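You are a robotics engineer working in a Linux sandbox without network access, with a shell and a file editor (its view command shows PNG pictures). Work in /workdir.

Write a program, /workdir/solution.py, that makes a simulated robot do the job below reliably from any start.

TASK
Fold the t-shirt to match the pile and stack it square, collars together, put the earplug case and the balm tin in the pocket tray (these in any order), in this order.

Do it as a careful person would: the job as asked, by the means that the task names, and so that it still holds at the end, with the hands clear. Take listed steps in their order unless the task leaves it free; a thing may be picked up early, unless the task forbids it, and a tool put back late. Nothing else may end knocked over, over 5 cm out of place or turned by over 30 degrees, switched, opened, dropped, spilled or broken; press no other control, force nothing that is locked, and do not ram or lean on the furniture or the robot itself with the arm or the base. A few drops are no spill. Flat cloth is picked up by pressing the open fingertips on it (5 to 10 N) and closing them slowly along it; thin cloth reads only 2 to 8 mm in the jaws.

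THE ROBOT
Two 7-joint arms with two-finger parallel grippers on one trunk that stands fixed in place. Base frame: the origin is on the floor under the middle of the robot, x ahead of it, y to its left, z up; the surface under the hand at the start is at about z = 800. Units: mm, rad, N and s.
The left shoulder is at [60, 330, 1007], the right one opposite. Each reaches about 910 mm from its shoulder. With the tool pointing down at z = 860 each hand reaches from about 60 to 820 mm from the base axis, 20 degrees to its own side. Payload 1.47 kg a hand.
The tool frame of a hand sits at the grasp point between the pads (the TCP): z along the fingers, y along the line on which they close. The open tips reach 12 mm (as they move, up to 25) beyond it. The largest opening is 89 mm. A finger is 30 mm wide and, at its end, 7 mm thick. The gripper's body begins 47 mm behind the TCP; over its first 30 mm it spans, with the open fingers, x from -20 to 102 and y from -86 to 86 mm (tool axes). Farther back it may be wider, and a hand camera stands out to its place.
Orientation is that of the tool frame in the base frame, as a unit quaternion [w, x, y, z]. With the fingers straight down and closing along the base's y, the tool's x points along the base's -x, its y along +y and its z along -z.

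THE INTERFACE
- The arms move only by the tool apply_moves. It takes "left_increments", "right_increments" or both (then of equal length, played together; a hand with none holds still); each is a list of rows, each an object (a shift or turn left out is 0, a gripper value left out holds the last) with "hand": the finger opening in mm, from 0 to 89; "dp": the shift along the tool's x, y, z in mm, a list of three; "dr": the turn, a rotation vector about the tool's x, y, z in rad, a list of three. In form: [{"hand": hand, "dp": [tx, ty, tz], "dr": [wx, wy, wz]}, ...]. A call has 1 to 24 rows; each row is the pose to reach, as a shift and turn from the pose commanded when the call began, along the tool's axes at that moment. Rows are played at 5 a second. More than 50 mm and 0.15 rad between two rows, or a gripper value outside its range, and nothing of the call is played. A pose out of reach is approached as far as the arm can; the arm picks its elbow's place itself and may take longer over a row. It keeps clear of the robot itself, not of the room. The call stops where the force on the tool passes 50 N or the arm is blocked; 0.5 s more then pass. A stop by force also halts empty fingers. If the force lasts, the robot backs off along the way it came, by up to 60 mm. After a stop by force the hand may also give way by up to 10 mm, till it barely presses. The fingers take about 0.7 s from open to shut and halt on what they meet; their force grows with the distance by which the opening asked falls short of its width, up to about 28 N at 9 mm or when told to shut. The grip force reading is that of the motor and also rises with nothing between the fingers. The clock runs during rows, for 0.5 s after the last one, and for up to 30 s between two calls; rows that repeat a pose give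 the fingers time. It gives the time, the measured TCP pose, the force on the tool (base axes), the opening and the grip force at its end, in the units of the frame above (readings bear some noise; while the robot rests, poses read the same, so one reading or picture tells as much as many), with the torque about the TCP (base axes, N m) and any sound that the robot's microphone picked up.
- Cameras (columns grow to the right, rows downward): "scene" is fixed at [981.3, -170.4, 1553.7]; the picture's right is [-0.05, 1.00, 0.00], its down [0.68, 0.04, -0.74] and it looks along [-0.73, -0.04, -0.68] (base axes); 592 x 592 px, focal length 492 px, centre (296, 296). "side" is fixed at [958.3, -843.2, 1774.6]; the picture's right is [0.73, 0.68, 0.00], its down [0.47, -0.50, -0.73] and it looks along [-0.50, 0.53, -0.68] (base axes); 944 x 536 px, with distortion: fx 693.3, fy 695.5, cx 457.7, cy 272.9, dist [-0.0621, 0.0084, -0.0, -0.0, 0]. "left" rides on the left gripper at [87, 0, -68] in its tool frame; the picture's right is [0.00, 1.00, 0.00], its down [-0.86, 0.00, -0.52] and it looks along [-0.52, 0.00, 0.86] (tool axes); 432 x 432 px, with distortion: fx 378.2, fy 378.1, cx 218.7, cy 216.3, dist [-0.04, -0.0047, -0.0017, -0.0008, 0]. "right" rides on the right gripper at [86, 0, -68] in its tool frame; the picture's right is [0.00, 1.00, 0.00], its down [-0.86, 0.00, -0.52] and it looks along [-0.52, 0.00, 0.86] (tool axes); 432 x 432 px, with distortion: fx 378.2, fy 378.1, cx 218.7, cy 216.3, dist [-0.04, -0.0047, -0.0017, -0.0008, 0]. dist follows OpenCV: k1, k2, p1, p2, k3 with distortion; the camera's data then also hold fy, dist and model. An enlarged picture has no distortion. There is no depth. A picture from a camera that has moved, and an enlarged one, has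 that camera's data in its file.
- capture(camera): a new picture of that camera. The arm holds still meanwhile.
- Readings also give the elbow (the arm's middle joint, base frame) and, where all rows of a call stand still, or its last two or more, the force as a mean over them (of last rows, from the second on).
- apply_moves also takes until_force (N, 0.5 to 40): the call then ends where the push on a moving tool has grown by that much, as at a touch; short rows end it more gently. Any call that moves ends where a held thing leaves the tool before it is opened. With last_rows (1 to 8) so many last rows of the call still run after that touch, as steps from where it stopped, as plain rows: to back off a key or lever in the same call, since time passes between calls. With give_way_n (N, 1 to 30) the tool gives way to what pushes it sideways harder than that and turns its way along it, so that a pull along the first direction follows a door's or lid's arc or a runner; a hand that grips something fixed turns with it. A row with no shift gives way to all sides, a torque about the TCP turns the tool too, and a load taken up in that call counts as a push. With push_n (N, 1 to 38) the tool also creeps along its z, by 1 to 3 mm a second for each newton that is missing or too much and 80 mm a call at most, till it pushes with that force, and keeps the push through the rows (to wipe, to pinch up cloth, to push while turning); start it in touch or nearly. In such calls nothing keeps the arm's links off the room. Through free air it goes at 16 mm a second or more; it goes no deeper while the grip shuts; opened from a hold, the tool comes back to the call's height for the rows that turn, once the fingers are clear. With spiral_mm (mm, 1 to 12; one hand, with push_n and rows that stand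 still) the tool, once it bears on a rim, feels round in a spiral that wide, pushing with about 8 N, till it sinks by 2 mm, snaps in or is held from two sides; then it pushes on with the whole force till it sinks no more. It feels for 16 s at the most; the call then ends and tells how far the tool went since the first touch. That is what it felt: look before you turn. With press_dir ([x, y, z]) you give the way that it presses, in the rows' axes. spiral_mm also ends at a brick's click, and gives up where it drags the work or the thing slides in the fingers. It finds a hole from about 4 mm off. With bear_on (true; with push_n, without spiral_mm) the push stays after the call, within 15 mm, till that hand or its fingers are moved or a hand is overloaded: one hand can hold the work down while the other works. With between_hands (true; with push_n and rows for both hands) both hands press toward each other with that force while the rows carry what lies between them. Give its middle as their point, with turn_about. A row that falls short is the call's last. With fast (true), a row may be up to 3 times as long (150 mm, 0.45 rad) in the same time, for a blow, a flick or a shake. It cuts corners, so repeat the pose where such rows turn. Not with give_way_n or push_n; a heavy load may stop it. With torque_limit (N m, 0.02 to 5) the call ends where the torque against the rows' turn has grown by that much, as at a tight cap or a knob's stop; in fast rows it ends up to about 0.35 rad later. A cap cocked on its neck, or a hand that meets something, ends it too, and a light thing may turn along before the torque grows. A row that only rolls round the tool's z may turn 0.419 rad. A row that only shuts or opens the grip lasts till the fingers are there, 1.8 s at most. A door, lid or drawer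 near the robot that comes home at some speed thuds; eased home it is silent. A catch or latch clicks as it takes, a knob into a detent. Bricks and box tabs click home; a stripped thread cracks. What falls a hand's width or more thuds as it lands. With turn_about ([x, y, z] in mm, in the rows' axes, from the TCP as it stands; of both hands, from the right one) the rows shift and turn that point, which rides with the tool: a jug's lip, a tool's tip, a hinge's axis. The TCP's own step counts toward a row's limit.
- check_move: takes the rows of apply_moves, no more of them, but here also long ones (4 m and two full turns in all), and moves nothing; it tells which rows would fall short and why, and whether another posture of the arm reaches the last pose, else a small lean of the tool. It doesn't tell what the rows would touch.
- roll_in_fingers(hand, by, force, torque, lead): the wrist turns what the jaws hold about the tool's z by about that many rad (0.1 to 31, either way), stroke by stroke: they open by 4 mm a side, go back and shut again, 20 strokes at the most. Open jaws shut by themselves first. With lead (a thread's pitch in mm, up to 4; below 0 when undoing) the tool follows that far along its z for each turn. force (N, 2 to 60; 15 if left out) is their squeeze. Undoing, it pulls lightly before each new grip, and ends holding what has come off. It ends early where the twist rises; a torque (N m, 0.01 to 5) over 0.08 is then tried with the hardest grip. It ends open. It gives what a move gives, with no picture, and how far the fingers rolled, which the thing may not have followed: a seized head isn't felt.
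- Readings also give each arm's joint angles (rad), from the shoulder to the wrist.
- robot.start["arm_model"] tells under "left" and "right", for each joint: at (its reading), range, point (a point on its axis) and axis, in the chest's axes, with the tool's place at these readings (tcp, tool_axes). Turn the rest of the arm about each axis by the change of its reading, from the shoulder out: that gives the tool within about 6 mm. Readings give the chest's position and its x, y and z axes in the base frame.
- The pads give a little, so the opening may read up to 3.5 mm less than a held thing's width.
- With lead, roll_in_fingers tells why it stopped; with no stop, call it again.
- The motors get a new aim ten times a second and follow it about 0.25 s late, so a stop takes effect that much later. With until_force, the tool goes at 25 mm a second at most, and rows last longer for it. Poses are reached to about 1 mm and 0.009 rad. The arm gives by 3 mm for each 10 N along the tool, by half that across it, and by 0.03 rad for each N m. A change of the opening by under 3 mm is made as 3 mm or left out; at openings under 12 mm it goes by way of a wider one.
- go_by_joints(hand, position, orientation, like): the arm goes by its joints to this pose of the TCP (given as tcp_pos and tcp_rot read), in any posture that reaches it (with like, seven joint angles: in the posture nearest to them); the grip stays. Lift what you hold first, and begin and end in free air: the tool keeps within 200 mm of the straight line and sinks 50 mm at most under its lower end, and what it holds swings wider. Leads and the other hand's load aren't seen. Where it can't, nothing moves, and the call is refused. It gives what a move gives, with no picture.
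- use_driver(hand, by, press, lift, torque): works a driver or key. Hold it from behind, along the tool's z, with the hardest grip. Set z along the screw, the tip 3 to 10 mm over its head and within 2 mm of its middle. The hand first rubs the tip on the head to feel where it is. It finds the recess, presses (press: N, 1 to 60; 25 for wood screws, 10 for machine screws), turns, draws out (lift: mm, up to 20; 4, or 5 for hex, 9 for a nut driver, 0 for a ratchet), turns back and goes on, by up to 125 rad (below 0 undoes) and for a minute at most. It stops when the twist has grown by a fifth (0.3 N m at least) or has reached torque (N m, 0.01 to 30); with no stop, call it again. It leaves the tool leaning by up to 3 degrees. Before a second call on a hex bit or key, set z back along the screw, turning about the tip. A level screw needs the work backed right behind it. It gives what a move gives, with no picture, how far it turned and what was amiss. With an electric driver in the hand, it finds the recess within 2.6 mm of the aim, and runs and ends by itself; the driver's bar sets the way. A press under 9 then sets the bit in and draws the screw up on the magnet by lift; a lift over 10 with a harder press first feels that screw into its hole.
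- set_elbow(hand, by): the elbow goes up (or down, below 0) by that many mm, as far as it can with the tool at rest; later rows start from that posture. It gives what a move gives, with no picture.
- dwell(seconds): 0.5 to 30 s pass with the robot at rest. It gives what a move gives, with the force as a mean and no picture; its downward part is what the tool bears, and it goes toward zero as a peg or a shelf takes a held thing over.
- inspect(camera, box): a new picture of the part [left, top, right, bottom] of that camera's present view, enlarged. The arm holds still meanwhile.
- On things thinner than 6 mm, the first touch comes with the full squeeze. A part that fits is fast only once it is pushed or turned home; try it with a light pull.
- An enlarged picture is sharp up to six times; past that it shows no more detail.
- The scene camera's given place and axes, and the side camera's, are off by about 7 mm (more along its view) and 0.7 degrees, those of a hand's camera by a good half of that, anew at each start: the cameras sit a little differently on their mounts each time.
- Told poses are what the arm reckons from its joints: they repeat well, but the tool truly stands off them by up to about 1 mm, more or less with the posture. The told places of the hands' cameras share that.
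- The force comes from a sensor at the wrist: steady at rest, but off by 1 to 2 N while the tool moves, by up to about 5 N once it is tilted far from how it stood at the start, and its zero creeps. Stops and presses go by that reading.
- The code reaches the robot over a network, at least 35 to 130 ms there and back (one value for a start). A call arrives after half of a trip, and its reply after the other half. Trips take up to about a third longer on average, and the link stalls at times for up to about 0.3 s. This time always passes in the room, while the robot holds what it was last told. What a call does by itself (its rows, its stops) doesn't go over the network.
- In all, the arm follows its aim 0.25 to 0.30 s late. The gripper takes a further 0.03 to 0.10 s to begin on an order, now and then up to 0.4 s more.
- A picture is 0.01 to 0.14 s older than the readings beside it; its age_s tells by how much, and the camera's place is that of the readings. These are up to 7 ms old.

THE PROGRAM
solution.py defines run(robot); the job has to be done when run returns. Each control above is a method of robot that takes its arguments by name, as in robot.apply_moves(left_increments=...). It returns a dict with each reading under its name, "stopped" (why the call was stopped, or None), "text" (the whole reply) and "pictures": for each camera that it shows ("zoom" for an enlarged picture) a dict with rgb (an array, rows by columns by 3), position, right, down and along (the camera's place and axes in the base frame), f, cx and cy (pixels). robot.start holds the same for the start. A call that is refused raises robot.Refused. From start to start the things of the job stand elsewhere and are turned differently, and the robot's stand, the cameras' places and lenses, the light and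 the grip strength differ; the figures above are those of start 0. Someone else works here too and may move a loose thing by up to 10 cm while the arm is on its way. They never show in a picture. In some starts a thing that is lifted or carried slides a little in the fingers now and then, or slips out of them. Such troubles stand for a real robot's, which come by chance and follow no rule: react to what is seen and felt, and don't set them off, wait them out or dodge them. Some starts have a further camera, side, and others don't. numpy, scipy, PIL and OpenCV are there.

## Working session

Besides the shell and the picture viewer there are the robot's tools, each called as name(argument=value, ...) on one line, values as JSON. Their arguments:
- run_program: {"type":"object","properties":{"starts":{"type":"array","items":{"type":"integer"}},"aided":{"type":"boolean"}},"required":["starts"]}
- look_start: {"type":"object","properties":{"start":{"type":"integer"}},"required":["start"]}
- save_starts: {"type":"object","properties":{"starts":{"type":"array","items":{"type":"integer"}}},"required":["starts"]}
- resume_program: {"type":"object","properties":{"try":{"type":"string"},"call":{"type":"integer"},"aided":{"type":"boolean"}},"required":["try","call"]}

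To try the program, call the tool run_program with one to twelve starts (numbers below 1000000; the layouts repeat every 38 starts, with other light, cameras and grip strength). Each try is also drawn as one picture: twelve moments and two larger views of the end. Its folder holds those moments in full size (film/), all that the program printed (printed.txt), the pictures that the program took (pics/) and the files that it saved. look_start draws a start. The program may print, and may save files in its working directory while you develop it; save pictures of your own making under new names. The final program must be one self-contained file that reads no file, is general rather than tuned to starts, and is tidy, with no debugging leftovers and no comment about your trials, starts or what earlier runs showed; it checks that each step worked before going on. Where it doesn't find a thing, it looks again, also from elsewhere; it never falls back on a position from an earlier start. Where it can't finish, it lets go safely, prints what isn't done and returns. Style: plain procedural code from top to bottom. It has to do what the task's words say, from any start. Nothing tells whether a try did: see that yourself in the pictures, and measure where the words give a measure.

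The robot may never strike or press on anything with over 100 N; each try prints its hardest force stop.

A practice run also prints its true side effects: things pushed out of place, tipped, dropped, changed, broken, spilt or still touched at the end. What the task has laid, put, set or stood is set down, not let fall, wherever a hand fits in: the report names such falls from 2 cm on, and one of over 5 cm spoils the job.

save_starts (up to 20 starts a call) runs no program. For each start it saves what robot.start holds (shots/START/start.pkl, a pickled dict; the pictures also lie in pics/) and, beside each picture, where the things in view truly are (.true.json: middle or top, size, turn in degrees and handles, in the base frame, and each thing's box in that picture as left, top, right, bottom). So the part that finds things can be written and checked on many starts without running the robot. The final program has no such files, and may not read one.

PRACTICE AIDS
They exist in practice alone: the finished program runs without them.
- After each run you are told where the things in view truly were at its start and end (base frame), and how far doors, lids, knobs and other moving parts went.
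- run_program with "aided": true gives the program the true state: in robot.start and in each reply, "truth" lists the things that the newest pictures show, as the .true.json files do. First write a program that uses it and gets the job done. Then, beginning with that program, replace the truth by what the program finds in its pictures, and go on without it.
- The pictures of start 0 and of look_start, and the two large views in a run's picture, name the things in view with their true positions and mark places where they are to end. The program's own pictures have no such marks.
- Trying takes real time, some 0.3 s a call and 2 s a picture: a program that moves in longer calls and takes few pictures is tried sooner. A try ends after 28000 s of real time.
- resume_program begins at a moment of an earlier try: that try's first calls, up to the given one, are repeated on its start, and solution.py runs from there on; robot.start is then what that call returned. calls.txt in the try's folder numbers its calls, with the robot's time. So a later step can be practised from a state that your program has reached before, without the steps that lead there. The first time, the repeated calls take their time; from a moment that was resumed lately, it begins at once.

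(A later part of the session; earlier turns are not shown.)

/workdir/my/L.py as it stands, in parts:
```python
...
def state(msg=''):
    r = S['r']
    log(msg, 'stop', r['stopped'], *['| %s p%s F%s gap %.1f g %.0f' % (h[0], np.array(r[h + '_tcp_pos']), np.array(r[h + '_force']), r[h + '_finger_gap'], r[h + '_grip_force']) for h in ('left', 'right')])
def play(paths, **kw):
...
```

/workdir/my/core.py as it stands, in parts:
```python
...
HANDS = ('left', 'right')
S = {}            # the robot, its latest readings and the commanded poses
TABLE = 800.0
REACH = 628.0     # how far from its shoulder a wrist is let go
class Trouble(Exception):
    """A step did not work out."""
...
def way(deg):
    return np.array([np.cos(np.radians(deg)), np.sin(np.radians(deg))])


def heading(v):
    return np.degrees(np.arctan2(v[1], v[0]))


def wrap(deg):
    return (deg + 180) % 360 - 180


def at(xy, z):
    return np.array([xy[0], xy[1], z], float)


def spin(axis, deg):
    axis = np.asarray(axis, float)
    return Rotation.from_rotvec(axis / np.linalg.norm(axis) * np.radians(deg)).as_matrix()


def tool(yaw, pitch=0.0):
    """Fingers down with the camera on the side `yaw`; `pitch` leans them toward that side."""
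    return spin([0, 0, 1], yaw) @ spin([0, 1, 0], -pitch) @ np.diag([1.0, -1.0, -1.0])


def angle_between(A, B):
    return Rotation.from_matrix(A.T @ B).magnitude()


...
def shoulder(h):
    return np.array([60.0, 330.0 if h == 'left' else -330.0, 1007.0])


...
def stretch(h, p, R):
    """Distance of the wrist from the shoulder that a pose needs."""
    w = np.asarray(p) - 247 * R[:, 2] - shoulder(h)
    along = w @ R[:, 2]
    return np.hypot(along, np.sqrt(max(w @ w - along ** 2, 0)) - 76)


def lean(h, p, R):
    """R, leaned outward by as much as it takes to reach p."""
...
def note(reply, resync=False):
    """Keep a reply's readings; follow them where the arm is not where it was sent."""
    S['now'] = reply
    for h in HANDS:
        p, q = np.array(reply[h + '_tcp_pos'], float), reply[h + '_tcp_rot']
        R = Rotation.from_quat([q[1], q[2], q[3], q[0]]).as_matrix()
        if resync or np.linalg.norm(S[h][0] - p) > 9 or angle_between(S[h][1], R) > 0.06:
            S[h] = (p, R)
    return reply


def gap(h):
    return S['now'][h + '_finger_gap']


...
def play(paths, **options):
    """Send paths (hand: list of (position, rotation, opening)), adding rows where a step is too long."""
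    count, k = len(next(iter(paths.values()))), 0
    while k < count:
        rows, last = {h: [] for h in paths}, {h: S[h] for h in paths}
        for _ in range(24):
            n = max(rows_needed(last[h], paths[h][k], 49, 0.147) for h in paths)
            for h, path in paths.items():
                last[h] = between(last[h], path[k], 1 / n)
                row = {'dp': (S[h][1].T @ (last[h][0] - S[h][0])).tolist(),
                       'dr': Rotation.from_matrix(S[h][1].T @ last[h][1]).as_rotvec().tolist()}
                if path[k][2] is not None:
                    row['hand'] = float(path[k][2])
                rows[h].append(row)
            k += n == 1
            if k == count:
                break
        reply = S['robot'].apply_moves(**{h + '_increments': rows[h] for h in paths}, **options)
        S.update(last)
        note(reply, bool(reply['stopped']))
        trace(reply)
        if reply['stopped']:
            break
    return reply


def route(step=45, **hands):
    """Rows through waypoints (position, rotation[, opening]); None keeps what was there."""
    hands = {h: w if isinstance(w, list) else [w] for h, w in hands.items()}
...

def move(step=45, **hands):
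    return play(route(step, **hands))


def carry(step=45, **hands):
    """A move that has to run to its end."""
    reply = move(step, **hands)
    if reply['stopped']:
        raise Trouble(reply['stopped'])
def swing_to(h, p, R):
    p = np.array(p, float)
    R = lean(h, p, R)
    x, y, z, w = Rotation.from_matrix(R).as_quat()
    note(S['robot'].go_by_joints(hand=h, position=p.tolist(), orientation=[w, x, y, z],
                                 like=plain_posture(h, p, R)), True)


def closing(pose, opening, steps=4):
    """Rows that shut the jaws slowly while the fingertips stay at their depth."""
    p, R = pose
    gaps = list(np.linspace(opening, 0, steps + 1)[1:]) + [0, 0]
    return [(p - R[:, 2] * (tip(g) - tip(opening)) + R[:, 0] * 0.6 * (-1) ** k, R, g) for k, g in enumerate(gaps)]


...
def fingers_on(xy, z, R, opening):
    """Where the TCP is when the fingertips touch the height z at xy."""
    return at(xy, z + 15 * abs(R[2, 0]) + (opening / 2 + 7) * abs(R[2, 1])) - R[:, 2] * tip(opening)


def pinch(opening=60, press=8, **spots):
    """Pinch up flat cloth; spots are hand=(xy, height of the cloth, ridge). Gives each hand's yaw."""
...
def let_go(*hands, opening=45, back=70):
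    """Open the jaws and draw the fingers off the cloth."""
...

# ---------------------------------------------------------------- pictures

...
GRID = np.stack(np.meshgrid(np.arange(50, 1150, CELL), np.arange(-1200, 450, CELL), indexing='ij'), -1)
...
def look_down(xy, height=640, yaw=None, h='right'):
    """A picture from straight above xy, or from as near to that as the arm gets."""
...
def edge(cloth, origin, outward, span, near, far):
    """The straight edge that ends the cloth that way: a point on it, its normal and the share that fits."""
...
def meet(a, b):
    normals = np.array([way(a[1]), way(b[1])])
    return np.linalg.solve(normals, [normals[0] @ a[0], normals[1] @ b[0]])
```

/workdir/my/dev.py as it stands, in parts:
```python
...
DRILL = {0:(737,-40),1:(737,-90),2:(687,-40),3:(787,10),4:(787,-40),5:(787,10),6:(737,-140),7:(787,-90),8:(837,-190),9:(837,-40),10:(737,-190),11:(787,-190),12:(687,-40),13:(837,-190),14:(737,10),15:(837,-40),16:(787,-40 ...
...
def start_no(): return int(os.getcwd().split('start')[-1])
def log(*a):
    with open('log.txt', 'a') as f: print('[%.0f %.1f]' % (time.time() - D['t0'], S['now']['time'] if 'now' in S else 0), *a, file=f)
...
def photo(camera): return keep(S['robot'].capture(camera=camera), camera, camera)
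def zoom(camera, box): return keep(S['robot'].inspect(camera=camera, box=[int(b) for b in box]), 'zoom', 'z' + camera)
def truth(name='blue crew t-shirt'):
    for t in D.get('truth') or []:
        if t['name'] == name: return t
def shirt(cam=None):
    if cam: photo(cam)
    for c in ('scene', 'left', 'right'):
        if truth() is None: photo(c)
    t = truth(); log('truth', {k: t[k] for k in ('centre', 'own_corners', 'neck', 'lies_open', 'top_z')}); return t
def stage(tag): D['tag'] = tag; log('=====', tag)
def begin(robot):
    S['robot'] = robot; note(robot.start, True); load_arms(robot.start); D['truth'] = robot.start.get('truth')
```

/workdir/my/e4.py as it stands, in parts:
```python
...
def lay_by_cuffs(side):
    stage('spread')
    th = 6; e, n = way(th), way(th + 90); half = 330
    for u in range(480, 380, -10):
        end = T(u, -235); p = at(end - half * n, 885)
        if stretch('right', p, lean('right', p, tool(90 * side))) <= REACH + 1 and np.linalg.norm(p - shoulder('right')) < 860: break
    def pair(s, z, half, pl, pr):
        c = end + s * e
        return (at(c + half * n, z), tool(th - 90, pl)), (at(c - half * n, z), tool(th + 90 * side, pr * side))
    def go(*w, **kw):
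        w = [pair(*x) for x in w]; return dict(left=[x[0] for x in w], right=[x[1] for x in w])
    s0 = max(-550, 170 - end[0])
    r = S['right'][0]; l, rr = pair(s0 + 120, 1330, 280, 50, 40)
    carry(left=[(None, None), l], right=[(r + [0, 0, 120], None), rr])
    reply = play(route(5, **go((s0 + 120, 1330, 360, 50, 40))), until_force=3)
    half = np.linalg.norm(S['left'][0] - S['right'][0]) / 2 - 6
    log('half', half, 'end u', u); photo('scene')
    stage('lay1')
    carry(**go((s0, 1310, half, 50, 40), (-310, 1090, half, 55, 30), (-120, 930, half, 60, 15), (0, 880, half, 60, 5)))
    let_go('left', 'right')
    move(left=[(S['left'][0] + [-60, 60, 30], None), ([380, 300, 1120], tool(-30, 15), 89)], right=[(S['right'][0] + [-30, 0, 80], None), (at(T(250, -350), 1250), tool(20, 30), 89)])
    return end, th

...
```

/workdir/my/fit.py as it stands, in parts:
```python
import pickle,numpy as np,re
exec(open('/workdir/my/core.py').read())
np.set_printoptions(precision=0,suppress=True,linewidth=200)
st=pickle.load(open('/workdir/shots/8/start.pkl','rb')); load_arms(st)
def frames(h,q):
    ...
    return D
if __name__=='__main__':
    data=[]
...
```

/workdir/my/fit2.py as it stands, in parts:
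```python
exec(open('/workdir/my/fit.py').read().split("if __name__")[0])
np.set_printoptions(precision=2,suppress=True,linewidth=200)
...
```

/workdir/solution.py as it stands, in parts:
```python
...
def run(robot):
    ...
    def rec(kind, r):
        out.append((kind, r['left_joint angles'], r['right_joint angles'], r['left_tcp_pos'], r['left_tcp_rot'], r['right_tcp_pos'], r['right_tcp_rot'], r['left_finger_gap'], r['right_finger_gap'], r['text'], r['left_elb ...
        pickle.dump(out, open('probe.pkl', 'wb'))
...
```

View /workdir/my/m1.png

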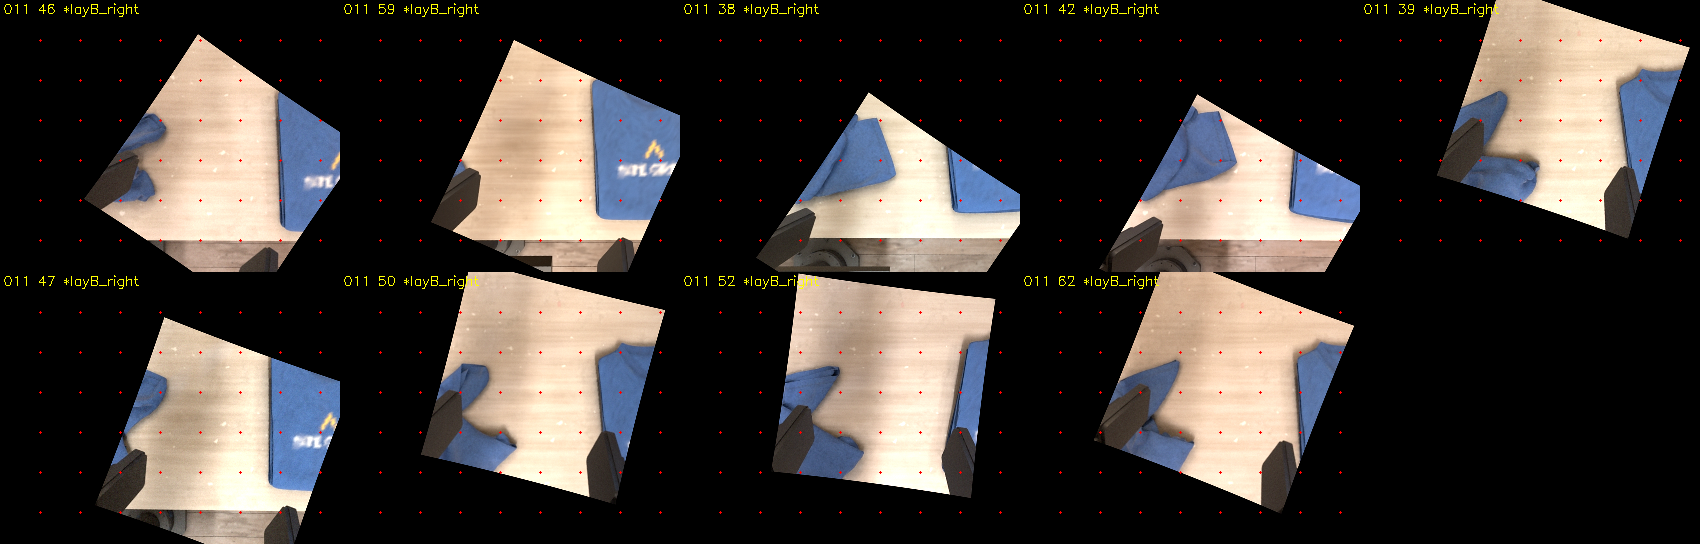

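```bash
cd /workdir; python3 - <<'EOF'
import re
s=open('my/core.py').read()
s=s.replace('''        if reply['stopped']:
            break
    return reply
''','''        if reply['stopped']:
            break
        if any(np.linalg.norm(S[h][0] - last[h][0]) > 25 for h in paths) and 'push_n' not in options:
            reply['stopped'] = 'a pose is out of reach'
            break
    return reply
''')
s=s.replace('''def move(step=45, **hands):
    return play(route(step, **hands))


def carry(step=45, **hands):
    """A move that has to run to its end."""
    reply = move(step, **hands)
''','''def eased(paths):
    """The paths averaged over a second, which is how long hanging cloth takes to swing to and fro."""
    out = {}
    for h, path in paths.items():
        path = [(*S[h], None)] * 4 + path + path[-1:] * 4
        points = [np.mean([row[0] for row in path[k - 2:k + 3]], axis=0) for k in range(2, len(path) - 2)]
        out[h] = [(p, lean(h, p, row[1]), row[2]) for p, row in zip(points, path[2:])]
    return out


def move(step=45, **hands):
    return play(route(step, **hands))


def carry(step=45, ease=False, **hands):
    """A move that has to run to its end."""
    paths = route(step, **hands)
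    reply = play(eased(paths) if ease else paths)
''')
open('my/core.py','w').write(s)
EOF
cat > my/e7.py <<'EOF'

PILE_TOP = 839.0
SPINE = -183.0
def T(u, v): return S['origin'] + [u, v]
def on(pose, s, t): return pose[0] + s * way(pose[1]) + t * way(pose[1] + 90)
def within(pose, xy): return (xy - pose[0]) @ np.array([way(pose[1]), way(pose[1] + 90)]).T
def trail(motion, deg): return spin(at(way(motion + 90), 0), deg)
def holding(xy, z, R): return at(xy, z) - 18 * R[:, 2], R
def far(h, xy): return np.linalg.norm(xy - shoulder(h)[:2])
LEFT_REST = ([380, 300, 1120], tool(-30, 15), 89)

def emblem(cams, z, near, radius=130):
    rgb, cloth = plan_view(cams, z)
    r, g, b = np.moveaxis(rgb.astype(np.float32), -1, 0)
    inside = (cv2.erode((cloth == 1).astype(np.uint8), np.ones((9, 9), np.uint8)) > 0) & (np.linalg.norm(GRID - near, axis=-1) < radius)
    if not inside.any(): return None
    printed = inside & (r > 1.6 * np.median(r[inside]) + 20)
    peak, words = printed & (b < 0.72 * r), printed & (b > 0.85 * r)
    if peak.sum() < 25 or words.sum() < 100: return None
    p, w = GRID[peak].mean(0), GRID[words]
    axis = np.linalg.eigh(np.cov(w.T))[1][:, 0]
    th = heading(axis * np.sign(axis @ (p - w.mean(0)))) + 0.5
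    return on((p, th), 21, 1.5), th

def true_pile():
    t = sorted([(x['centre'][2], x['centre'][:2], x['yaw']) for x in D['truth'] if 'folded' in x['name']])
    log('SLABS', [(np.array(a[1]) - S['origin'], wrap(a[2] + 90)) for a in t])
    return (np.array(t[-1][1]), wrap(t[-1][2] + 90)) if t else None

def see_pile(cams, near, z=PILE_TOP - 1):
    e, t = emblem(cams, z, near, 170), true_pile()
    if e and t: log('pile vision err', within(t, e[0]), '%.1f' % (e[1] - t[1]))
    else: log('pile vision', e, 'truth', t)
    if t and (not e or np.linalg.norm(e[0] - t[0]) > 10 or abs(e[1] - t[1]) > 2.5): return t
    if not e: raise Trouble('pile not seen')
    return e

def margin(pile):
    o = S['origin']
    corner, start = on(pile, -148, -122), on(pile, 192, 214)
    return min(868 - far('left', corner), 845 - far('left', start), 385 - (start - o)[0], corner[0] - 335,
               *[(on(pile, -186, t) - o)[0] + 15 for t in (-143, 143)], -35 - (on(pile, 40, 143) - o)[1],
               (on(pile, 280, 335) - o)[1] - 60)

def work_place(home):
    places = [(T(u, v), th) for th in range(-6, 16, 3) for u in range(170, 290, 4) for v in range(-300, -150, 4)]
    return max(places, key=lambda p: min(margin(p), 35) - 0.3 * abs(p[1] - home[1]) + 0.01 * (S['origin'] - p[0])[1])

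def survey():
    stage('survey')
    swing_to('left', [380, 150, 1200], tool(-10, 25)); look_down([380, 100], 560, 0, 'left')
    swing_to('left', [400, 330, 1150], tool(-80, 60))
    swing_to('right', [480, -500, 1100], tool(0, 10))
    home = see_pile([look_down(T(230, -620), 600)], T(250, -685))
    return see_pile([look_down(on(home, -40, 0), 480)], home[0])

def take_heap(home):
    stage('heap')
    cam = look_down(T(180, -455), 450, 30)
    beside = np.abs(within(home, GRID))
    heap = (plan_view([cam], 850)[1] == 1) & ((beside[..., 0] > 200) | (beside[..., 1] > 150)) & (np.linalg.norm(GRID - T(180, -455), axis=-1) < 220)
    c = GRID[heap].mean(0) - [4, -5] if heap.any() else T(180, -455)
    log('heap err', c - truth()['centre'][:2], heap.sum() * 4)
    g = at(c, 890)
    carry(right=(at(c, 1010), tool(90), 60))
    play({'right': route(right=(g, tool(90)))['right'] + closing((g, tool(90)), 60)})
    if gap('right') < 1: raise Trouble('no heap')
    return c

def pressing(h, xy, z, R):
    for _ in range(3):
        p = fingers_on(xy, z, R, max(gap(h), 18)); R = lean(h, p, R)
    return p, R

def drag(h, poses, push):
    def down(): return (S[h][1].T @ [0, 0, -1]).tolist()
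    play({h: [(*S[h], None)] * 8}, push_n=push, press_dir=down()); note(S['now'], True)
    sink = S[h][0][2] - poses[0][0][2]; log('sink %.0f' % sink)
    path = route(22, **{h: [(p + [0, 0, sink], R) for p, R in poses[1:]]})[h]
    reply = play({h: path}, push_n=push, press_dir=down()); note(S['now'], True)
    if reply['stopped']: raise Trouble(reply['stopped'])

def fetch_pile(heap, home, goal, P):
    stage('fetch')
    s = np.clip(P['gain'] * (goal[1] - home[1]), -110, 110); t = 30
    a, b = on(home, s, t), on(goal, s, t); b = b + 8 * way(heading(b - a)); start = a + 200 * way(P['trail'])
    R = tool(28); first = pressing('right', a, PILE_TOP + 22, R)
    carry(right=[(at(heap, 1050), None), (at(heap, 1270), R), (at(start, 1255), R), (at((start + a) / 2, 1040), R), first])
    photo('scene')
    drag('right', [pressing('right', a + (b - a) * k, PILE_TOP + 22, R) for k in np.linspace(0, 1, 4)], P['push'])
    photo('scene')
    back = b + 150 * way(-100)
    carry(ease=True, right=[(at((b + back) / 2, 1050), R), (at(back, 1270), R), ([430, -540, 1350], R)])

def steer_pile(pile, goal):
    turn, shift = goal[1] - pile[1], goal[0] - pile[0]
    detour = max(0, np.sqrt(max((9 * turn) ** 2 - shift @ shift, 0)) / 2)
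    side = way(heading(shift) + 90); side = side * np.sign(side @ way(-30))
    stops = [pile, ((pile[0] + goal[0]) / 2 + detour * side, pile[1] + turn / 2), goal]
    last = goal[0] - stops[1][0]; stops[2] = (goal[0] + 6 * way(heading(last)), goal[1])
    spots = [on(p, -20, 50) for p in stops]
    yaw = heading(spots[0] - shoulder('left')[:2])
    for pitch in range(0, 56, 3):
        poses = [(fingers_on(xy, PILE_TOP + 3, R, 89), R) for xy, R in zip(spots, [tool(yaw + p[1] - pile[1], pitch) for p in stops])]
        if max(stretch('left', *p) for p in poses) < REACH - 5: break
    carry(left=[(poses[0][0] + [0, 0, 80], poses[0][1], 89), poses[0]])
    drag('left', poses, 15)
    carry(left=(S['left'][0] + [0, 20, 90], None))

def place_pile(goal):
    stage('place')
    for k in range(3):
        pile = see_pile([look_down(on(goal, -30, 0), 420, heading(goal[0] - shoulder('left')[:2]), 'left')], goal[0])
        log('pile off', within(goal, pile[0]), '%.1f' % (pile[1] - goal[1]), 'margin %.0f of %.0f' % (margin(pile), margin(goal)))
        if margin(pile) > min(margin(goal) - 7, 8) or k == 2: return pile
        steer_pile(pile, goal)

def air_grab():
    stage('air')
    M = np.array([430., -400, 1350]); g = M + [3, 87, -385]; R = tool(-80, 80); z = R[:, 2]
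    carry(left=(g + [0, 260, 60], R, 89))
    carry(ease=True, right=(M, tool(28)))
    for dx in (-45, 45):
        carry(left=(g - 130 * z + [dx, 0, -25], R)); t = shirt('left')
    R = tool(-80, 75); z = R[:, 2]
    g = np.array(t['own_corners'][3]) + [0, 0, 15] + 3 * z
    play({'left': route(30, left=[(g - 80 * z, R), (g, R)])['left'] + closing((g, R), 89)})
    if gap('left') < 1: raise Trouble('air grab missed')

def second_cuff(pile, P):
    stage('layB')
    a, b, A0, A1, yaw = {1: ((-10, -450), (0, -10), (-50, -80), (-70, 250), -15), 3: ((-140, -330), (200, -20), (-170, 0), (60, 260), -20)}[P['B']]
    a, b, A0, A1 = (pile[0] + x for x in (a, b, A0, A1)); d = heading(b - a)
    l = S['left'][0]
    carry(left=[(l + [0, 110, 150], None), (at(A0, 1230), tool(-80, 70)), (at((A0 + A1) / 2, 1150), tool(-80, 60)), (at(A1, 1110), tool(-80, 50))],
          right=[(None, None), (at(a, 1225), tool(yaw)), (at((a + b) / 2, 1030), tool(yaw)), (at(b, 915), tool(yaw))])
    let_go('right', opening=70, back=90)
    guess = a + {1: 220, 3: 140}[P['B']] * way(d)
    cam = look_down(guess + [-20, 20], 450, 0)
    p = np.array(shirt()['own_corners'][2][:2]); true_pile()
    rgb, cloth = plan_view([cam], TABLE + 4)
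    pts = GRID[cloth == 1]; pts = pts[(np.linalg.norm(pts - p, axis=1) < 60) & (within(pile, pts)[:, 1] < -160)]
    log('B truth rel pile', within(pile, p), 'rel guess', p - guess)
    if np.linalg.norm(p - guess) > 200: raise Trouble('cuff 2 elsewhere')
    inward = heading(pts.mean(0) - p) if len(pts) else d
    yaw = pinch(60, right=(p + 14 * way(inward), TABLE + 3, inward))['right']
    return 1 if abs(wrap(yaw - inward)) < 90 else -1

def lay_by_cuffs(pile, side):
    stage('spread')
    th = pile[1]
    def pair(s, z, half, pl, pr):
        return (at(on(pile, s, half), z), tool(th - 90, pl)), (at(on(pile, s, -half), z), tool(th + 90 * side, pr * side))
    def go(*w):
        w = [pair(*x) for x in w]; return dict(left=[x[0] for x in w], right=[x[1] for x in w])
    for end in range(290, 190, -5):
        if far('left', on(pile, end, 348)) < 850 and far('right', on(pile, end, -348)) < 850: break
    s0 = max(end - 550, (190 - pile[0][0]) / way(th)[0])
    r = S['right'][0]; l, rr = pair(s0 + 120, 1350, 280, 50, 40)
    carry(left=[(None, None), l], right=[(r + [0, 0, 120], None), rr])
    play(route(6, **go((s0 + 120, 1350, 362, 50, 40))), until_force=3)
    half = np.linalg.norm(S['left'][0] - S['right'][0]) / 2 - 6
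    log('half', half, 'end', end); photo('scene'); true_pile()
    if half < 310: raise Trouble('cuffs too near')
    stage('lay1')
    carry(**go((s0, 1340, half, 50, 40), (end - 310, 1125, half, 55, 30), (end - 120, 965, half, 60, 15), (end, 880, half, 60, 5)))
    let_go('left', 'right')
    move(left=[(S['left'][0] + [-60, 60, 30], None), LEFT_REST], right=[(S['right'][0] + [-30, 0, 80], None), (at(on(pile, 100, -150), 1250), tool(20, 30), 89)])
    return end

def measure_flat(pile, end):
    cams = [look_down(on(pile, end - 100, 0), 640, 0), look_down(on(pile, -90, 0), 640, 0)]
    shirt(); true_pile()
    e = emblem(cams[:1], 822, on(pile, end - 70, 0), 170)
    rgb, cloth = plan_view(cams, TABLE + 3); th = pile[1]
    o = on(pile, end - 280, 0)
    L = edge(cloth, o, th + 90, (-120, 130), 120, 330); R = edge(cloth, o, th - 90, (-130, 120), 120, 330)
    th = (L[1] + R[1]) / 2; width = (L[0] - R[0]) @ way(th + 90)
    log('flat L', within(pile, L[0]), '%.1f' % (L[1] - 90 - pile[1]), 'R', within(pile, R[0]), '%.1f' % (R[1] + 90 - pile[1]), 'width %.0f' % width, 'emblem', e and (within(pile, e[0]), round(e[1] - pile[1], 1)))
    if abs(width - 445) > 55 or abs(wrap(L[1] - R[1] - 180)) > 14: raise Trouble('not flat')
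    spine = (on(e, SPINE + 4, 0), th + 180) if e else (on(pile, end - 145, 0), th + 180)
    return meet(L, spine), meet(R, spine), th

def cross_fold(pile, l, r, th, P):
    stage('lay2')
    n = way(th + 90); l, r = l - 22 * n, r + 22 * n
    yaws = pinch(60, left=(l, TABLE + 3, th + 90), right=(r, TABLE + 3, th + 90))
    flat = np.linalg.norm(l - r) / 2
    def go(*w):
        return {h: [holding(on(pose, s, k * half), z, trail(pose[1] + 180, tilt) @ tool(yaws[h] + pose[1] - th)) for pose, s, z, half, tilt in w]
                for h, k in (('left', 1), ('right', -1))}
    here = ((l + r) / 2, th); half = max(flat, 205)
    carry(ease=True, **go((here, 0, 900, flat + 3, 0), (here, 0, 1050, half, 0), (pile, SPINE + 372, 1225, half, 0)))
    play(route(3, **go((pile, SPINE + 372, 1225, 225, 0))), until_force=2.5)
    half = np.linalg.norm(S['left'][0] + 18 * S['left'][1][:, 2] - S['right'][0] - 18 * S['right'][1][:, 2]) / 2 - 3; log('flat half %.0f taut half %.0f' % (flat, half))
    photo('scene'); old = pile; pile = see_pile([photo('right')], pile[0]); log('pile moved', within(old, pile[0]), '%.1f' % (pile[1] - old[1]))
    t = P['tilt']
    carry(**go((pile, SPINE + 350, 1182, half, 0), (pile, SPINE + 200, 1032, half, t / 2), (pile, SPINE + 60, 905, half, t), (pile, SPINE + 2, 852, half, t)))
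    let_go('left', 'right')
    clear_view(pile)
    return pile

def clear_view(pile):
    move(left=[(S['left'][0] + [0, 20, 70], None), ([330, 150, 1100], tool(-70, 15), 89)], right=[(S['right'][0] + [0, 0, 70], None), (at(on(pile, 0, -40), 1200), tool(0, 30), 89)])

def measure_top(pile, z, height=560):
    cam = look_down(on(pile, -30, 0), height, 0)
    shirt(); true_pile()
    e = emblem([cam], z, pile[0], 150)
    log('TOP emblem', e and (within(pile, e[0]), round(e[1] - pile[1], 1)))
    return e

def tuck(pile, k, P):
    stage('tuckL' if k > 0 else 'tuckR')
    th, s = pile[1], {'left': SPINE + P['near'], 'right': SPINE + 290}
    swing_to('right', at(on(pile, s['right'], k * P['inset']), 1020), tool(th - 90))
    yaws = pinch(P['open'], **{h: (on(pile, s[h], k * P['inset']), PILE_TOP + 7, th + 90) for h in HANDS})
    def go(*w):
        return {h: [holding(on(pile, s[h], k * (P['inset'] - inward)), PILE_TOP + 12 + up, tool(yaws[h])) for inward, up in w] for h in HANDS}
    if P['path'] == 1: out, back = [(20, 70), (100, 180), (215, 240)], [(125, 110), (70, 55), (0, 12)]
    else: out, back = [(20, 70), (90, 190), (170, 240)], [(165, 170), (115, 85), (60, 40), (0, 12)]
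    carry(30, True, **go(*out)); photo('scene')
    carry(25, **go(*back))
    let_go('left', 'right', opening=P['open'])
    clear_view(pile)
    return measure_top(pile, PILE_TOP + 14)

def shove(pile, goal, most=260):
    ds, dt = within(pile, goal[0]); turn = wrap(goal[1] - pile[1])
    share = min(1, most / np.hypot(ds, dt))
    normal, depth, room = (-90 * np.sign(-dt), 143, 125) if abs(dt) > abs(ds) else (0 if ds > 0 else 180, 186, 85)
    slant = np.clip(wrap(heading([ds, dt]) - normal), -20, 20); length = share * np.hypot(ds, dt)
    arm = 200 ** 2 * np.radians(turn * share) / length
    across = np.clip(-arm - depth * np.tan(np.radians(slant)), -room, room)
    turn = np.degrees((-across - depth * np.tan(np.radians(slant))) * length / 200 ** 2)
    start = (pile[0], pile[1] + normal); end = (pile[0] + length * way(start[1] + slant), start[1] + turn)
    log('shove', 'len %.0f slant %.0f turn %.1f across %.0f' % (length, slant, turn, across))
    def pose(frame, back, z):
        R = tool(frame[1], 18)
        return fingers_on(on(frame, -depth - 15 - back, across), z, R, 89), R
    p, R = pose(start, 12, TABLE + 6)
    carry(right=[(p + [0, 0, 110], R, 89), (p, R)])
    carry(6, right=pose(start, -4, TABLE + 6))
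    carry(22, right=pose(end, 0, TABLE + 6))
    carry(right=[pose(end, 14, TABLE + 12), pose(end, 20, TABLE + 120)])
    return on(end, 0, 0), end[1] - normal

def push_home(pile, home, top):
    stage('home')
    move(left=LEFT_REST)
    for k in range(4):
        d = home[0] - pile[0]
        if np.linalg.norm(d) < 15: break
        goal = (home[0], np.clip(heading(d) + 90, home[1] - 8, home[1] + 8) if np.linalg.norm(d) > 80 else pile[1])
        guess = shove(pile, goal)
        look_down(on(guess, -30, 0), 480); pile = true_pile() or guess
        log('shove err', within(guess, pile[0]), '%.1f' % (pile[1] - guess[1]), 'home off', pile[0] - home[0], '%.1f' % (pile[1] - home[1]))
    shirt()
    for yaw in (-60, 0):
        move(right=(at(pile[0] - 300 * way(yaw), 990), tool(yaw, 85), 89)); photo('right')

BASE = dict(gain=8, trail=-150, push=20, B=1, tilt=15, near=35, inset=122, open=45, path=1)
VAR = {84: dict(), 86: dict(B=3, open=30, near=28), 78: dict(B=3, path=2), 77: dict(open=30, near=28, path=2, trail=-120),
       81: dict(B=3, push=28), 82: dict(push=14, path=2), 76: dict(B=3, open=30, near=28, trail=-120), 85: dict(open=30, near=28, push=28),
       87: dict(B=3, path=2, open=60, near=42), 103: dict(open=60, near=42)}
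def run(robot):
    begin(robot); k = start_no(); P = {**BASE, **VAR.get(k, {})}; log(k, P)
    S['origin'] = np.array(DRILL[k % 38]) - [480., 0]
    try:
        home = survey()
        goal = work_place(home); log('home', home[0] - S['origin'], '%.1f' % home[1], 'goal', goal[0] - S['origin'], goal[1], 'margin %.0f' % margin(goal))
        heap = take_heap(home)
        fetch_pile(heap, home, goal, P)
        pile = place_pile(goal)
        air_grab()
        side = second_cuff(pile, P)
        end = lay_by_cuffs(pile, side)
        pile = cross_fold(pile, *measure_flat(pile, end), P)
        measure_top(pile, PILE_TOP + 6, 620)
        tuck(pile, 1, P); top = tuck(pile, -1, P)
        push_home(pile, home, top)
    except (Trouble, robot.Refused) as e:
        log('TROUBLE', e); photo('scene'); photo('left'); photo('right')
    except Exception:
        import traceback; log(traceback.format_exc())
    raise SystemExit
EOF
cat > my/mock.py <<'EOF'
import warnings; warnings.simplefilter('ignore')
import sys, os, pickle, numpy as np, cv2, shutil
from scipy.spatial.transform import Rotation
src=open(sys.argv[1]).read()
F={}; exec(open('/workdir/my/fit.py').read().split("if __name__")[0],F)
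X=np.array([75,75,72,56,40,53,46,45,51,27,73,52,37,20,16,-23,30.])
def one(k):
    G={}; d=f'/tmp/mock/m_start{k}'; shutil.rmtree(d,ignore_errors=True); os.makedirs(d); os.chdir(d); exec(src,G)
    st=pickle.load(open(f'/workdir/shots/{k%38}/start.pkl','rb')); S=G['S']; way=G['way']; F['load_arms'](st)
    o=np.array(G['DRILL'][k%38])-[480.,0]
    def ik(h,q,p,Rm,n):
        for it in range(n):
            pq,Rq,P,A=F['forward'](h,q)
            e=np.r_[(p-pq)/1000,Rotation.from_matrix(Rm@Rq.T).as_rotvec()]; J=np.r_[np.cross(A,pq-P).T/1000,A.T]
            dq=J.T@np.linalg.solve(J@J.T+1e-4*np.eye(6),e); q=q+dq*min(1,0.3/(abs(dq).max()+1e-9))
        return q
    class R:
        class Refused(Exception): pass
        def __init__(s):
            s.start=st; s.t=0; s.pose={}; s.gap={'left':89,'right':89}; s.q={}; s.worst={}; s.floor=806
            for h in ('left','right'):
                q=st[h+'_tcp_rot']; s.pose[h]=(np.array(st[h+'_tcp_pos']),Rotation.from_quat([*q[1:],q[0]]).as_matrix()); s.q[h]=np.array(st[h+'_joint angles'])
        def reply(s,stop=None):
            r={'time':s.t,'stopped':stop,'text':''}
            for h,(p,Rm) in s.pose.items():
                q=Rotation.from_matrix(Rm).as_quat(); low=(p+Rm[:,2]*G['tip'](s.gap[h]))[2]-15*abs(Rm[2,0])
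                floor=848 if 'tuck' in G['D'].get('tag','') else 806
                r.update({h+'_tcp_pos':p.tolist(),h+'_tcp_rot':[q[3],*q[:3]],h+'_force':[0,0,max(0,floor-low)*3],h+'_finger_gap':max(s.gap[h],4),h+'_grip_force':0,h+'_joint angles':s.q[h].tolist()})
            return r
        def warn(s,key,v,msg):
            key=(G['D'].get('tag'),key)
            if key not in s.worst or v>s.worst[key][0]: s.worst[key]=(v,msg)
        def check(s):
            fr={h:F['frames'](h,s.q[h]) for h in s.q}; H={}
            for h,(p,Rm) in s.pose.items():
                x=G['stretch'](h,p,Rm)
                if x>640: s.warn('reach '+h,x,'%.0f at %s'%(x,p.round()))
                lim=F['S']['arm'][h]['limits']; m=np.minimum(s.q[h]-lim[:,0],lim[:,1]-s.q[h])
                if m.min()<0.05: s.warn('limit '+h,-m.min(),'j%d %.2f at %s'%(m.argmin()+1,s.q[h][m.argmin()],p.round()))
                w=45+s.gap[h]/2; loc=[[a,b,c] for a in (-20,20) for b in (-w,0,w) for c in (-47,-77,-110)]+[[a,b,c] for a in (50,102) for b in (-25,25) for c in (-55,-85,-115)]+[[a,b,c] for a in (-45,45) for b in (-45,45) for c in (-160,-210,-260)]+[[0,0,0],[0,0,20]]
                P=p+np.array(loc)@Rm.T; H[h]=P
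                u=P[:,0]-o[0]; v=P[:,1]-o[1]; rad=np.where(u<480,4,35)
                dd=np.hypot(np.hypot(v,P[:,2]-1007)-rad,np.maximum(430-u,0)); dd=np.minimum(dd,np.sqrt(np.maximum(545-u,0)**2+np.maximum(abs(v)-38,0)**2+np.maximum(P[:,2]-1000,0)**2))
                if dd.min()<40: s.warn('drill '+h,-dd.min(),'%.0f at %s'%(dd.min(),p.round()))
                if P[:-2,2].min()<830: s.warn('table '+h,-P[:-2,2].min(),'%.0f at %s'%(P[:-2,2].min(),p.round()))
                C,r=F['caps'](fr[h],X); low=(C[3:7,:,2].min(1)-r[3:7]).min()
                if low<860: s.warn('link low '+h,-low,'%.0f at %s'%(low,p.round()))
                own=F['clear'](fr[h],fr[h],X)[6:,:2].min()
                if own<25: s.warn('own base '+h,-own,'%.0f at %s'%(own,p.round()))
            D=F['clear'](fr['left'],fr['right'],X); i,j=np.unravel_index(D.argmin(),D.shape)
            if D.min()<35: s.warn('arms',-D.min(),'%.0f %s-%s at %s %s q %s'%(D.min(),F['NAMES'][i],F['NAMES'][j],s.pose['left'][0].round(),s.pose['right'][0].round(),s.q['right'].round(1).tolist()))
            hh=np.linalg.norm(H['left'][:,None]-H['right'][None],axis=-1).min()
            if hh<50: s.warn('hands',-hh,'%.0f at %s %s'%(hh,s.pose['left'][0].round(),s.pose['right'][0].round()))
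        def apply_moves(s,**kw):
            base=dict(s.pose); n=0; stop=None
            for i in range(max(len(v) for k,v in kw.items() if k.endswith('increments'))):
                for h in ('left','right'):
                    if h+'_increments' not in kw: continue
                    rows=kw[h+'_increments']; assert len(rows)<=24; r=rows[i]; p0,R0=base[h]
                    p=p0+R0@r['dp']; Rm=R0@Rotation.from_rotvec(r['dr']).as_matrix()
                    assert np.linalg.norm(p-s.pose[h][0])<=50 and G['angle_between'](Rm,s.pose[h][1])<=0.15
                    s.pose[h]=(p,Rm); s.gap[h]=r.get('hand',s.gap[h]); assert 0<=s.gap[h]<=89
                    s.q[h]=ik(h,s.q[h],p,Rm,2)
                s.t+=0.2; s.check()
                if 'until_force' in kw and np.linalg.norm(s.pose['left'][0]-s.pose['right'][0])>(708 if G['D']['tag']=='spread' else 436): stop='touch'; break
            s.t+=0.6; return s.reply(stop)
        def go_by_joints(s,hand,position,orientation,like=None):
            s.pose[hand]=(np.array(position),Rotation.from_quat([*orientation[1:],orientation[0]]).as_matrix()); s.q[hand]=ik(hand,np.array(like),*s.pose[hand],20); s.t+=3; s.check(); return s.reply()
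        def dwell(s,seconds): s.t+=seconds; return s.reply()
        def capture(s,camera):
            cam=dict(st['pictures'][camera]); T={'name':'blue crew t-shirt','centre':[o[0]+200,o[1]-450,845],'neck':[0,0,0],'lies_open':0,'top_z':0}
            m=s.pose['right'][0]; T['own_corners']=[(m+[3,87,-385]).tolist()]*4
            if G['D'].get('tag')=='layB': T['own_corners']=[[m[0]+60,m[1],802]]*4
            if camera in s.pose:
                p,Rm=s.pose[camera]; cam.update(position=p+Rm@[87,0,-68],right=Rm@[0,1,0],down=Rm@[-.857,0,-.515],along=Rm@[-.515,0,.857])
                cam['rgb']=np.full((432,432,3),(170,140,110),np.uint8)
            return {'pictures':{camera:cam},'truth':[T],'stopped':None,'text':''}
    r=R()
    exec(open('/workdir/my/stubs.py').read(),G)
    try: G['run'](r)
    except SystemExit: pass
    L=open('log.txt').read()
    print(k,G['DRILL'][k%38],'t=%.0f'%r.t,L[L.index('home'):].split('\n')[0] if 'home' in L else '',*[f'\n   {a} {b[1]}' for a,b in r.worst.items()], L[L.index('Traceback'):] if 'Traceback' in L else '', L[L.index('TROUBLE'):][:100] if 'TROUBLE' in L else '',flush=True)
for k in sys.argv[2:]: one(int(k))
EOF
cat > my/stubs.py <<'EOF'
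_n = [0]
_rng = np.random.default_rng(start_no())
_home = (np.array(DRILL[start_no() % 38]) - [480., 0] + [251 + _rng.uniform(-25, 25), -685 + _rng.uniform(-25, 25)], _rng.uniform(-14, 14))
def true_pile(): return None
def see_pile(cams, near, z=0):
    if D['tag'] == 'survey': return _home
    g = work_place(_home)
    if D['tag'] == 'place':
        _n[0] += 1
        if _n[0] == 1: return g[0] + [10, -30], g[1] + 8
    return g
def emblem(*a): return None
def plan_view(cams, z): return None, np.zeros(GRID.shape[:2], np.int8)
def measure_flat(pile, end):
    look_down(on(pile, end - 100, 0), 640, 0); look_down(on(pile, -90, 0), 640, 0)
    return on(pile, end - 145, 225), on(pile, end - 145, -225), pile[1]
EOF
cat my/core.py my/dev.py my/e7.py > solution.py; (python3 my/mock.py solution.py 84 86 78 77 81 > /tmp/a.txt 2>&1 &  python3 my/mock.py solution.py 82 76 85 87 103 > /tmp/b.txt 2>&1; wait); cat /tmp/a.txt /tmp/b.txt
```

```text
84 (837, -190) t=200 home [ 263. -665.] 7.0 goal [ 178. -176.] -3 margin -3 
   ('layB', 'reach left') 654 at [ 485. -446. 1230.] 
   ('layB', 'limit left') j4 -1.19 at [ 465. -116. 1110.] 
   ('spread', 'limit left') j4 -1.19 at [ 465. -116. 1110.] 
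   ('lay1', 'limit left') j4 -1.53 at [ 476.  243. 1078.] 
   ('lay1', 'link low left') 824 at [740.  86. 963.] 
   ('lay2', 'limit left') j4 -1.48 at [ 330.  150. 1100.] 
   ('tuckL', 'limit left') j4 -1.48 at [ 330.  150. 1100.] 
   ('tuckL', 'arms') -3 j7-fore2 at [ 394. -236.  979.] [ 648. -250.  979.] q [-0.2, 0.5, 0.5, 1.4, -0.2, 1.3, -1.3] 
   ('tuckR', 'limit left') j4 -1.52 at [ 335.   64. 1087.] 
   ('tuckR', 'arms') 6 j7-fore2 at [ 392. -265. 1109.] [ 647. -279. 1109.] q [-0.0, 0.5, 0.2, 1.0, -0.1, 1.7, 1.8] 
   ('home', 'limit left') j4 -1.49 at [ 338.  175. 1103.] 
   ('home', 'limit right') j5 -5.24 at [ 320. -855.  990.]  
86 (737, -190) t=199 home [ 257. -701.] 3.2 goal [ 206. -176.] 6 margin -7 
   ('air', 'limit left') j7 -3.02 at [ 366. -187.  963.] 
   ('lay2', 'arms') -116 j7-upper at [ 238. -174.  960.] [ 283. -600.  960.] q [0.8, 1.1, -2.2, 2.5, 1.1, 1.6, -0.3] 
   ('tuckL', 'limit right') j7 6.18 at [ 394. -369. 1257.] 
   ('tuckL', 'arms') -39 j7-fore2 at [ 296. -241. 1044.] [ 557. -233. 1044.] q [0.3, 0.1, -0.1, 1.7, 0.0, 1.3, 4.8] 
   ('tuckR', 'arms') -31 j7-fore2 at [ 300. -302. 1090.] [ 561. -275. 1090.] q [-0.1, 0.1, 0.2, 1.6, -0.0, 1.5, 1.6] 
   ('home', 'limit right') j5 -5.44 at [ 213. -884.  990.]  
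78 (687, -40) t=194 home [ 247. -664.] 0.5 goal [ 246. -284.] 15 margin 7 
   ('lay2', 'drill left') 30 at [541. -90. 934.] 
   ('lay2', 'arms') -76 j7-elbow at [ 201. -149. 1030.] [ 312. -584. 1030.] q [1.5, 0.6, -2.6, 2.3, 0.6, 1.3, -0.0] 
   ('tuckL', 'arms') -44 j7-fore2 at [ 278. -224. 1044.] [ 525. -178. 1044.] q [0.3, 0.0, 0.1, 1.8, -0.0, 1.3, -1.5] 
   ('tuckR', 'arms') -48 j7-fore2 at [ 298. -318. 1086.] [ 544. -252. 1086.] q [-0.0, 0.0, 0.2, 1.7, -0.0, 1.4, 1.5] 
   ('home', 'limit right') j1 -3.85 at [ 154. -704.  990.] 
   ('home', 'own base right') -71 at [ 191. -639.  990.]  
77 (737, -90) t=197 home [ 265. -682.] -7.2 goal [ 226. -208.] 15 margin 24 
   ('air', 'limit left') j7 -3.12 at [ 366. -187.  963.] 
   ('layB', 'limit left') j7 -4.21 at [ 413.  -48. 1110.] 
   ('spread', 'limit left') j7 -4.21 at [ 413.  -48. 1110.] 
   ('lay1', 'limit left') j7 -4.79 at [557.  84. 965.] 
   ('lay2', 'limit left') j7 -4.33 at [ 330.  150. 1100.] 
   ('lay2', 'arms') -38 j7-elbow at [ 231. -133.  995.] [ 342. -558.  995.] q [1.6, 0.6, -2.5, 2.4, 0.6, 1.2, 0.1] 
   ('tuckL', 'limit left') j7 -4.33 at [ 330.  150. 1100.] 
   ('tuckL', 'arms') -56 fore2-fore2 at [ 308. -143. 1006.] [ 555. -152.  989.] q [0.2, 0.2, 0.2, 1.8, -0.0, 1.2, -0.8] 
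   ('tuckR', 'limit left') j6 -1.93 at [ 330.  150. 1100.] 
   ('tuckR', 'arms') -11 fore2-fore2 at [ 325. -309. 1018.] [ 578. -241. 1018.] q [-0.0, 0.2, 0.2, 1.7, -0.0, 1.3, 1.5] 
   ('home', 'limit left') j6 -1.88 at [ 380.  300. 1120.] 
   ('home', 'own base right') -69 at [ 335. -578.  990.] 
   ('home', 'limit right') j1 -4.10 at [ 222. -772.  990.]  
81 (787, 10) t=195 home [ 248. -699.] 11.5 goal [ 230. -280.] 15 margin 25 
   ('lay2', 'arms') -5 fore2-elbow at [ 285.  -95. 1030.] [ 396. -530. 1030.] q [1.7, 0.6, -2.5, 2.3, 0.6, 1.2, 0.3] 
   ('tuckL', 'limit right') j7 6.61 at [ 468. -278. 1257.] 
   ('tuckL', 'arms') -68 j7-fore2 at [ 362. -170. 1044.] [ 609. -124. 1044.] q [0.6, 0.4, -0.4, 1.3, 0.2, 1.5, 4.7] 
   ('tuckR', 'arms') -53 j7-fore2 at [ 377. -243. 1072.] [ 623. -177. 1072.] q [0.1, 0.4, 0.2, 1.2, -0.1, 1.5, 1.6] 
   ('home', 'own base right') -93 at [ 330. -560.  990.] 
   ('home', 'limit right') j6 -2.53 at [ 255. -689.  990.]  
82 (737, -140) t=197 home [ 276. -667.] -7.9 goal [ 218. -192.] 9 margin 10 
   ('air', 'limit left') j7 -3.05 at [ 366. -187.  963.] 
   ('layB', 'limit left') j7 -3.26 at [ 418. -294. 1173.] 
   ('spread', 'limit left') j7 -3.48 at [ 281.   -2. 1350.] 
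   ('lay1', 'limit left') j7 -4.64 at [557.  35. 992.] 
   ('lay2', 'limit left') j7 -4.34 at [ 330.  150. 1100.] 
   ('lay2', 'drill left') 32 at [ 586. -109.  890.] 
   ('tuckL', 'limit left') j7 -4.34 at [ 330.  150. 1100.] 
   ('tuckL', 'limit right') j7 6.31 at [ 406. -337. 1257.] 
   ('tuckL', 'arms') -48 fore2-fore2 at [ 310. -235.  935.] [ 562. -195.  935.] q [0.4, 0.2, -0.2, 1.9, 0.0, 1.1, 4.8] 
   ('tuckR', 'limit left') j6 -1.95 at [ 330.  150. 1100.] 
   ('tuckR', 'arms') 2 fore2-fore2 at [ 322. -313. 1039.] [ 574. -273. 1039.] q [-0.1, 0.1, 0.2, 1.7, -0.0, 1.3, 1.5] 
   ('home', 'limit left') j6 -1.81 at [ 380.  300. 1120.] 
   ('home', 'limit right') j5 -5.38 at [ 233. -807.  990.] 
   ('home', 'own base right') 16 at [ 327. -645.  990.]  
76 (737, -40) t=196 home [ 266. -661.] 5.1 goal [ 230. -252.] 15 margin 25 
   ('air', 'limit left') j7 -3.10 at [ 366. -187.  963.] 
   ('layB', 'limit left') j7 -3.51 at [ 547.  -32. 1110.] 
   ('spread', 'limit left') j7 -3.51 at [ 547.  -32. 1110.] 
   ('lay1', 'limit left') j7 -4.08 at [676. 121. 881.] 
   ('lay2', 'limit left') j7 -3.50 at [ 613.  -31. 1243.] 
   ('lay2', 'drill left') 38 at [575. -58. 934.] 
   ('lay2', 'arms') 30 wrist-sh at [ 252. -132.  869.] [ 363. -548.  869.] q [0.4, -0.6, -1.2, 2.6, -0.6, 0.7, 1.0] 
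   ('tuckL', 'limit left') j7 -4.34 at [ 330.  150. 1100.] 
   ('tuckL', 'arms') -58 fore2-fore2 at [ 310. -154. 1001.] [ 559. -146.  987.] q [0.2, 0.2, 0.2, 1.7, -0.0, 1.2, -0.9] 
   ('tuckR', 'limit left') j7 -4.34 at [ 330.  150. 1100.] 
   ('tuckR', 'arms') -16 fore2-fore2 at [ 327. -292. 1035.] [ 580. -224. 1035.] q [0.0, 0.2, 0.2, 1.6, -0.0, 1.3, 1.5] 
   ('home', 'limit left') j6 -1.90 at [ 380.  300. 1120.] 
   ('home', 'own base right') -108 at [ 317. -538.  990.] 
   ('home', 'link low right') 849 at [ 373. -441.  990.] 
   ('home', 'limit right') j6 -2.58 at [ 223. -701.  990.]  
85 (837, -40) t=198 home [ 228. -686.] -1.0 goal [ 230. -208.] 15 margin 24 
   ('lay1', 'limit left') j3 3.14 at [ 173.    4. 1340.] 
   ('tuckL', 'limit right') j7 6.69 at [ 518. -256. 1257.] 
   ('tuckL', 'arms') -83 j7-fore2 at [ 406. -160. 1009.] [ 659. -102. 1009.] q [0.6, 0.7, -0.5, 1.0, 0.3, 1.5, 4.7] 
   ('tuckR', 'arms') -51 j7-fore2 at [ 427. -248. 1035.] [ 680. -180. 1035.] q [0.1, 0.6, 0.1, 1.1, -0.1, 1.4, 1.6] 
   ('home', 'own base right') -51 at [ 398. -532.  990.] 
   ('home', 'limit right') j6 -2.42 at [ 285. -726.  990.]  
87 (787, -190) t=197 home [ 255. -671.] -9.2 goal [ 182. -188.] -3 margin -0 
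   ('air', 'limit left') j7 -3.01 at [ 366. -187.  963.] 
   ('lay2', 'drill left') 32 at [ 645. -172.  939.] 
   ('lay2', 'arms') -100 j7-elbow at [ 304. -154.  925.] [ 282. -581.  925.] q [0.9, 1.1, -2.2, 2.6, 1.1, 1.5, -0.2] 
   ('tuckL', 'arms') -14 j7-fore2 at [ 355. -239. 1009.] [ 602. -262. 1009.] q [-0.2, 0.2, 0.3, 1.6, -0.1, 1.3, -1.3] 
   ('tuckR', 'arms') -4 j7-fore2 at [ 350. -328. 1039.] [ 598. -341. 1039.] q [-0.2, 0.2, 0.2, 1.6, -0.0, 1.4, 1.6] 
   ('home', 'limit right') j5 -5.30 at [ 262. -861.  990.]  
103 (687, 10) t=197 home [ 242. -699.] -8.9 goal [ 246. -300.] 15 margin 7 
   ('lay2', 'drill left') 38 at [541. -56. 934.] 
   ('tuckL', 'limit right') j7 6.40 at [ 384. -298. 1257.] 
   ('tuckL', 'arms') -48 j7-fore2 at [ 312. -309. 1043.] [ 552. -245. 1043.] q [0.4, 0.1, -0.2, 1.7, 0.0, 1.3, 4.6] 
   ('tuckL', 'hands') 47 at [ 292. -140. 1052.] [ 516. -171. 1066.] 
   ('tuckR', 'arms') -64 j7-fore2 at [ 293. -237. 1109.] [ 532. -172. 1109.] q [0.1, 0.1, 0.2, 1.5, -0.0, 1.5, 1.6] 
   ('home', 'limit right') j3 3.58 at [ 299. -429.  990.] 
   ('home', 'own base right') -70 at [ 149. -689.  990.]  
```

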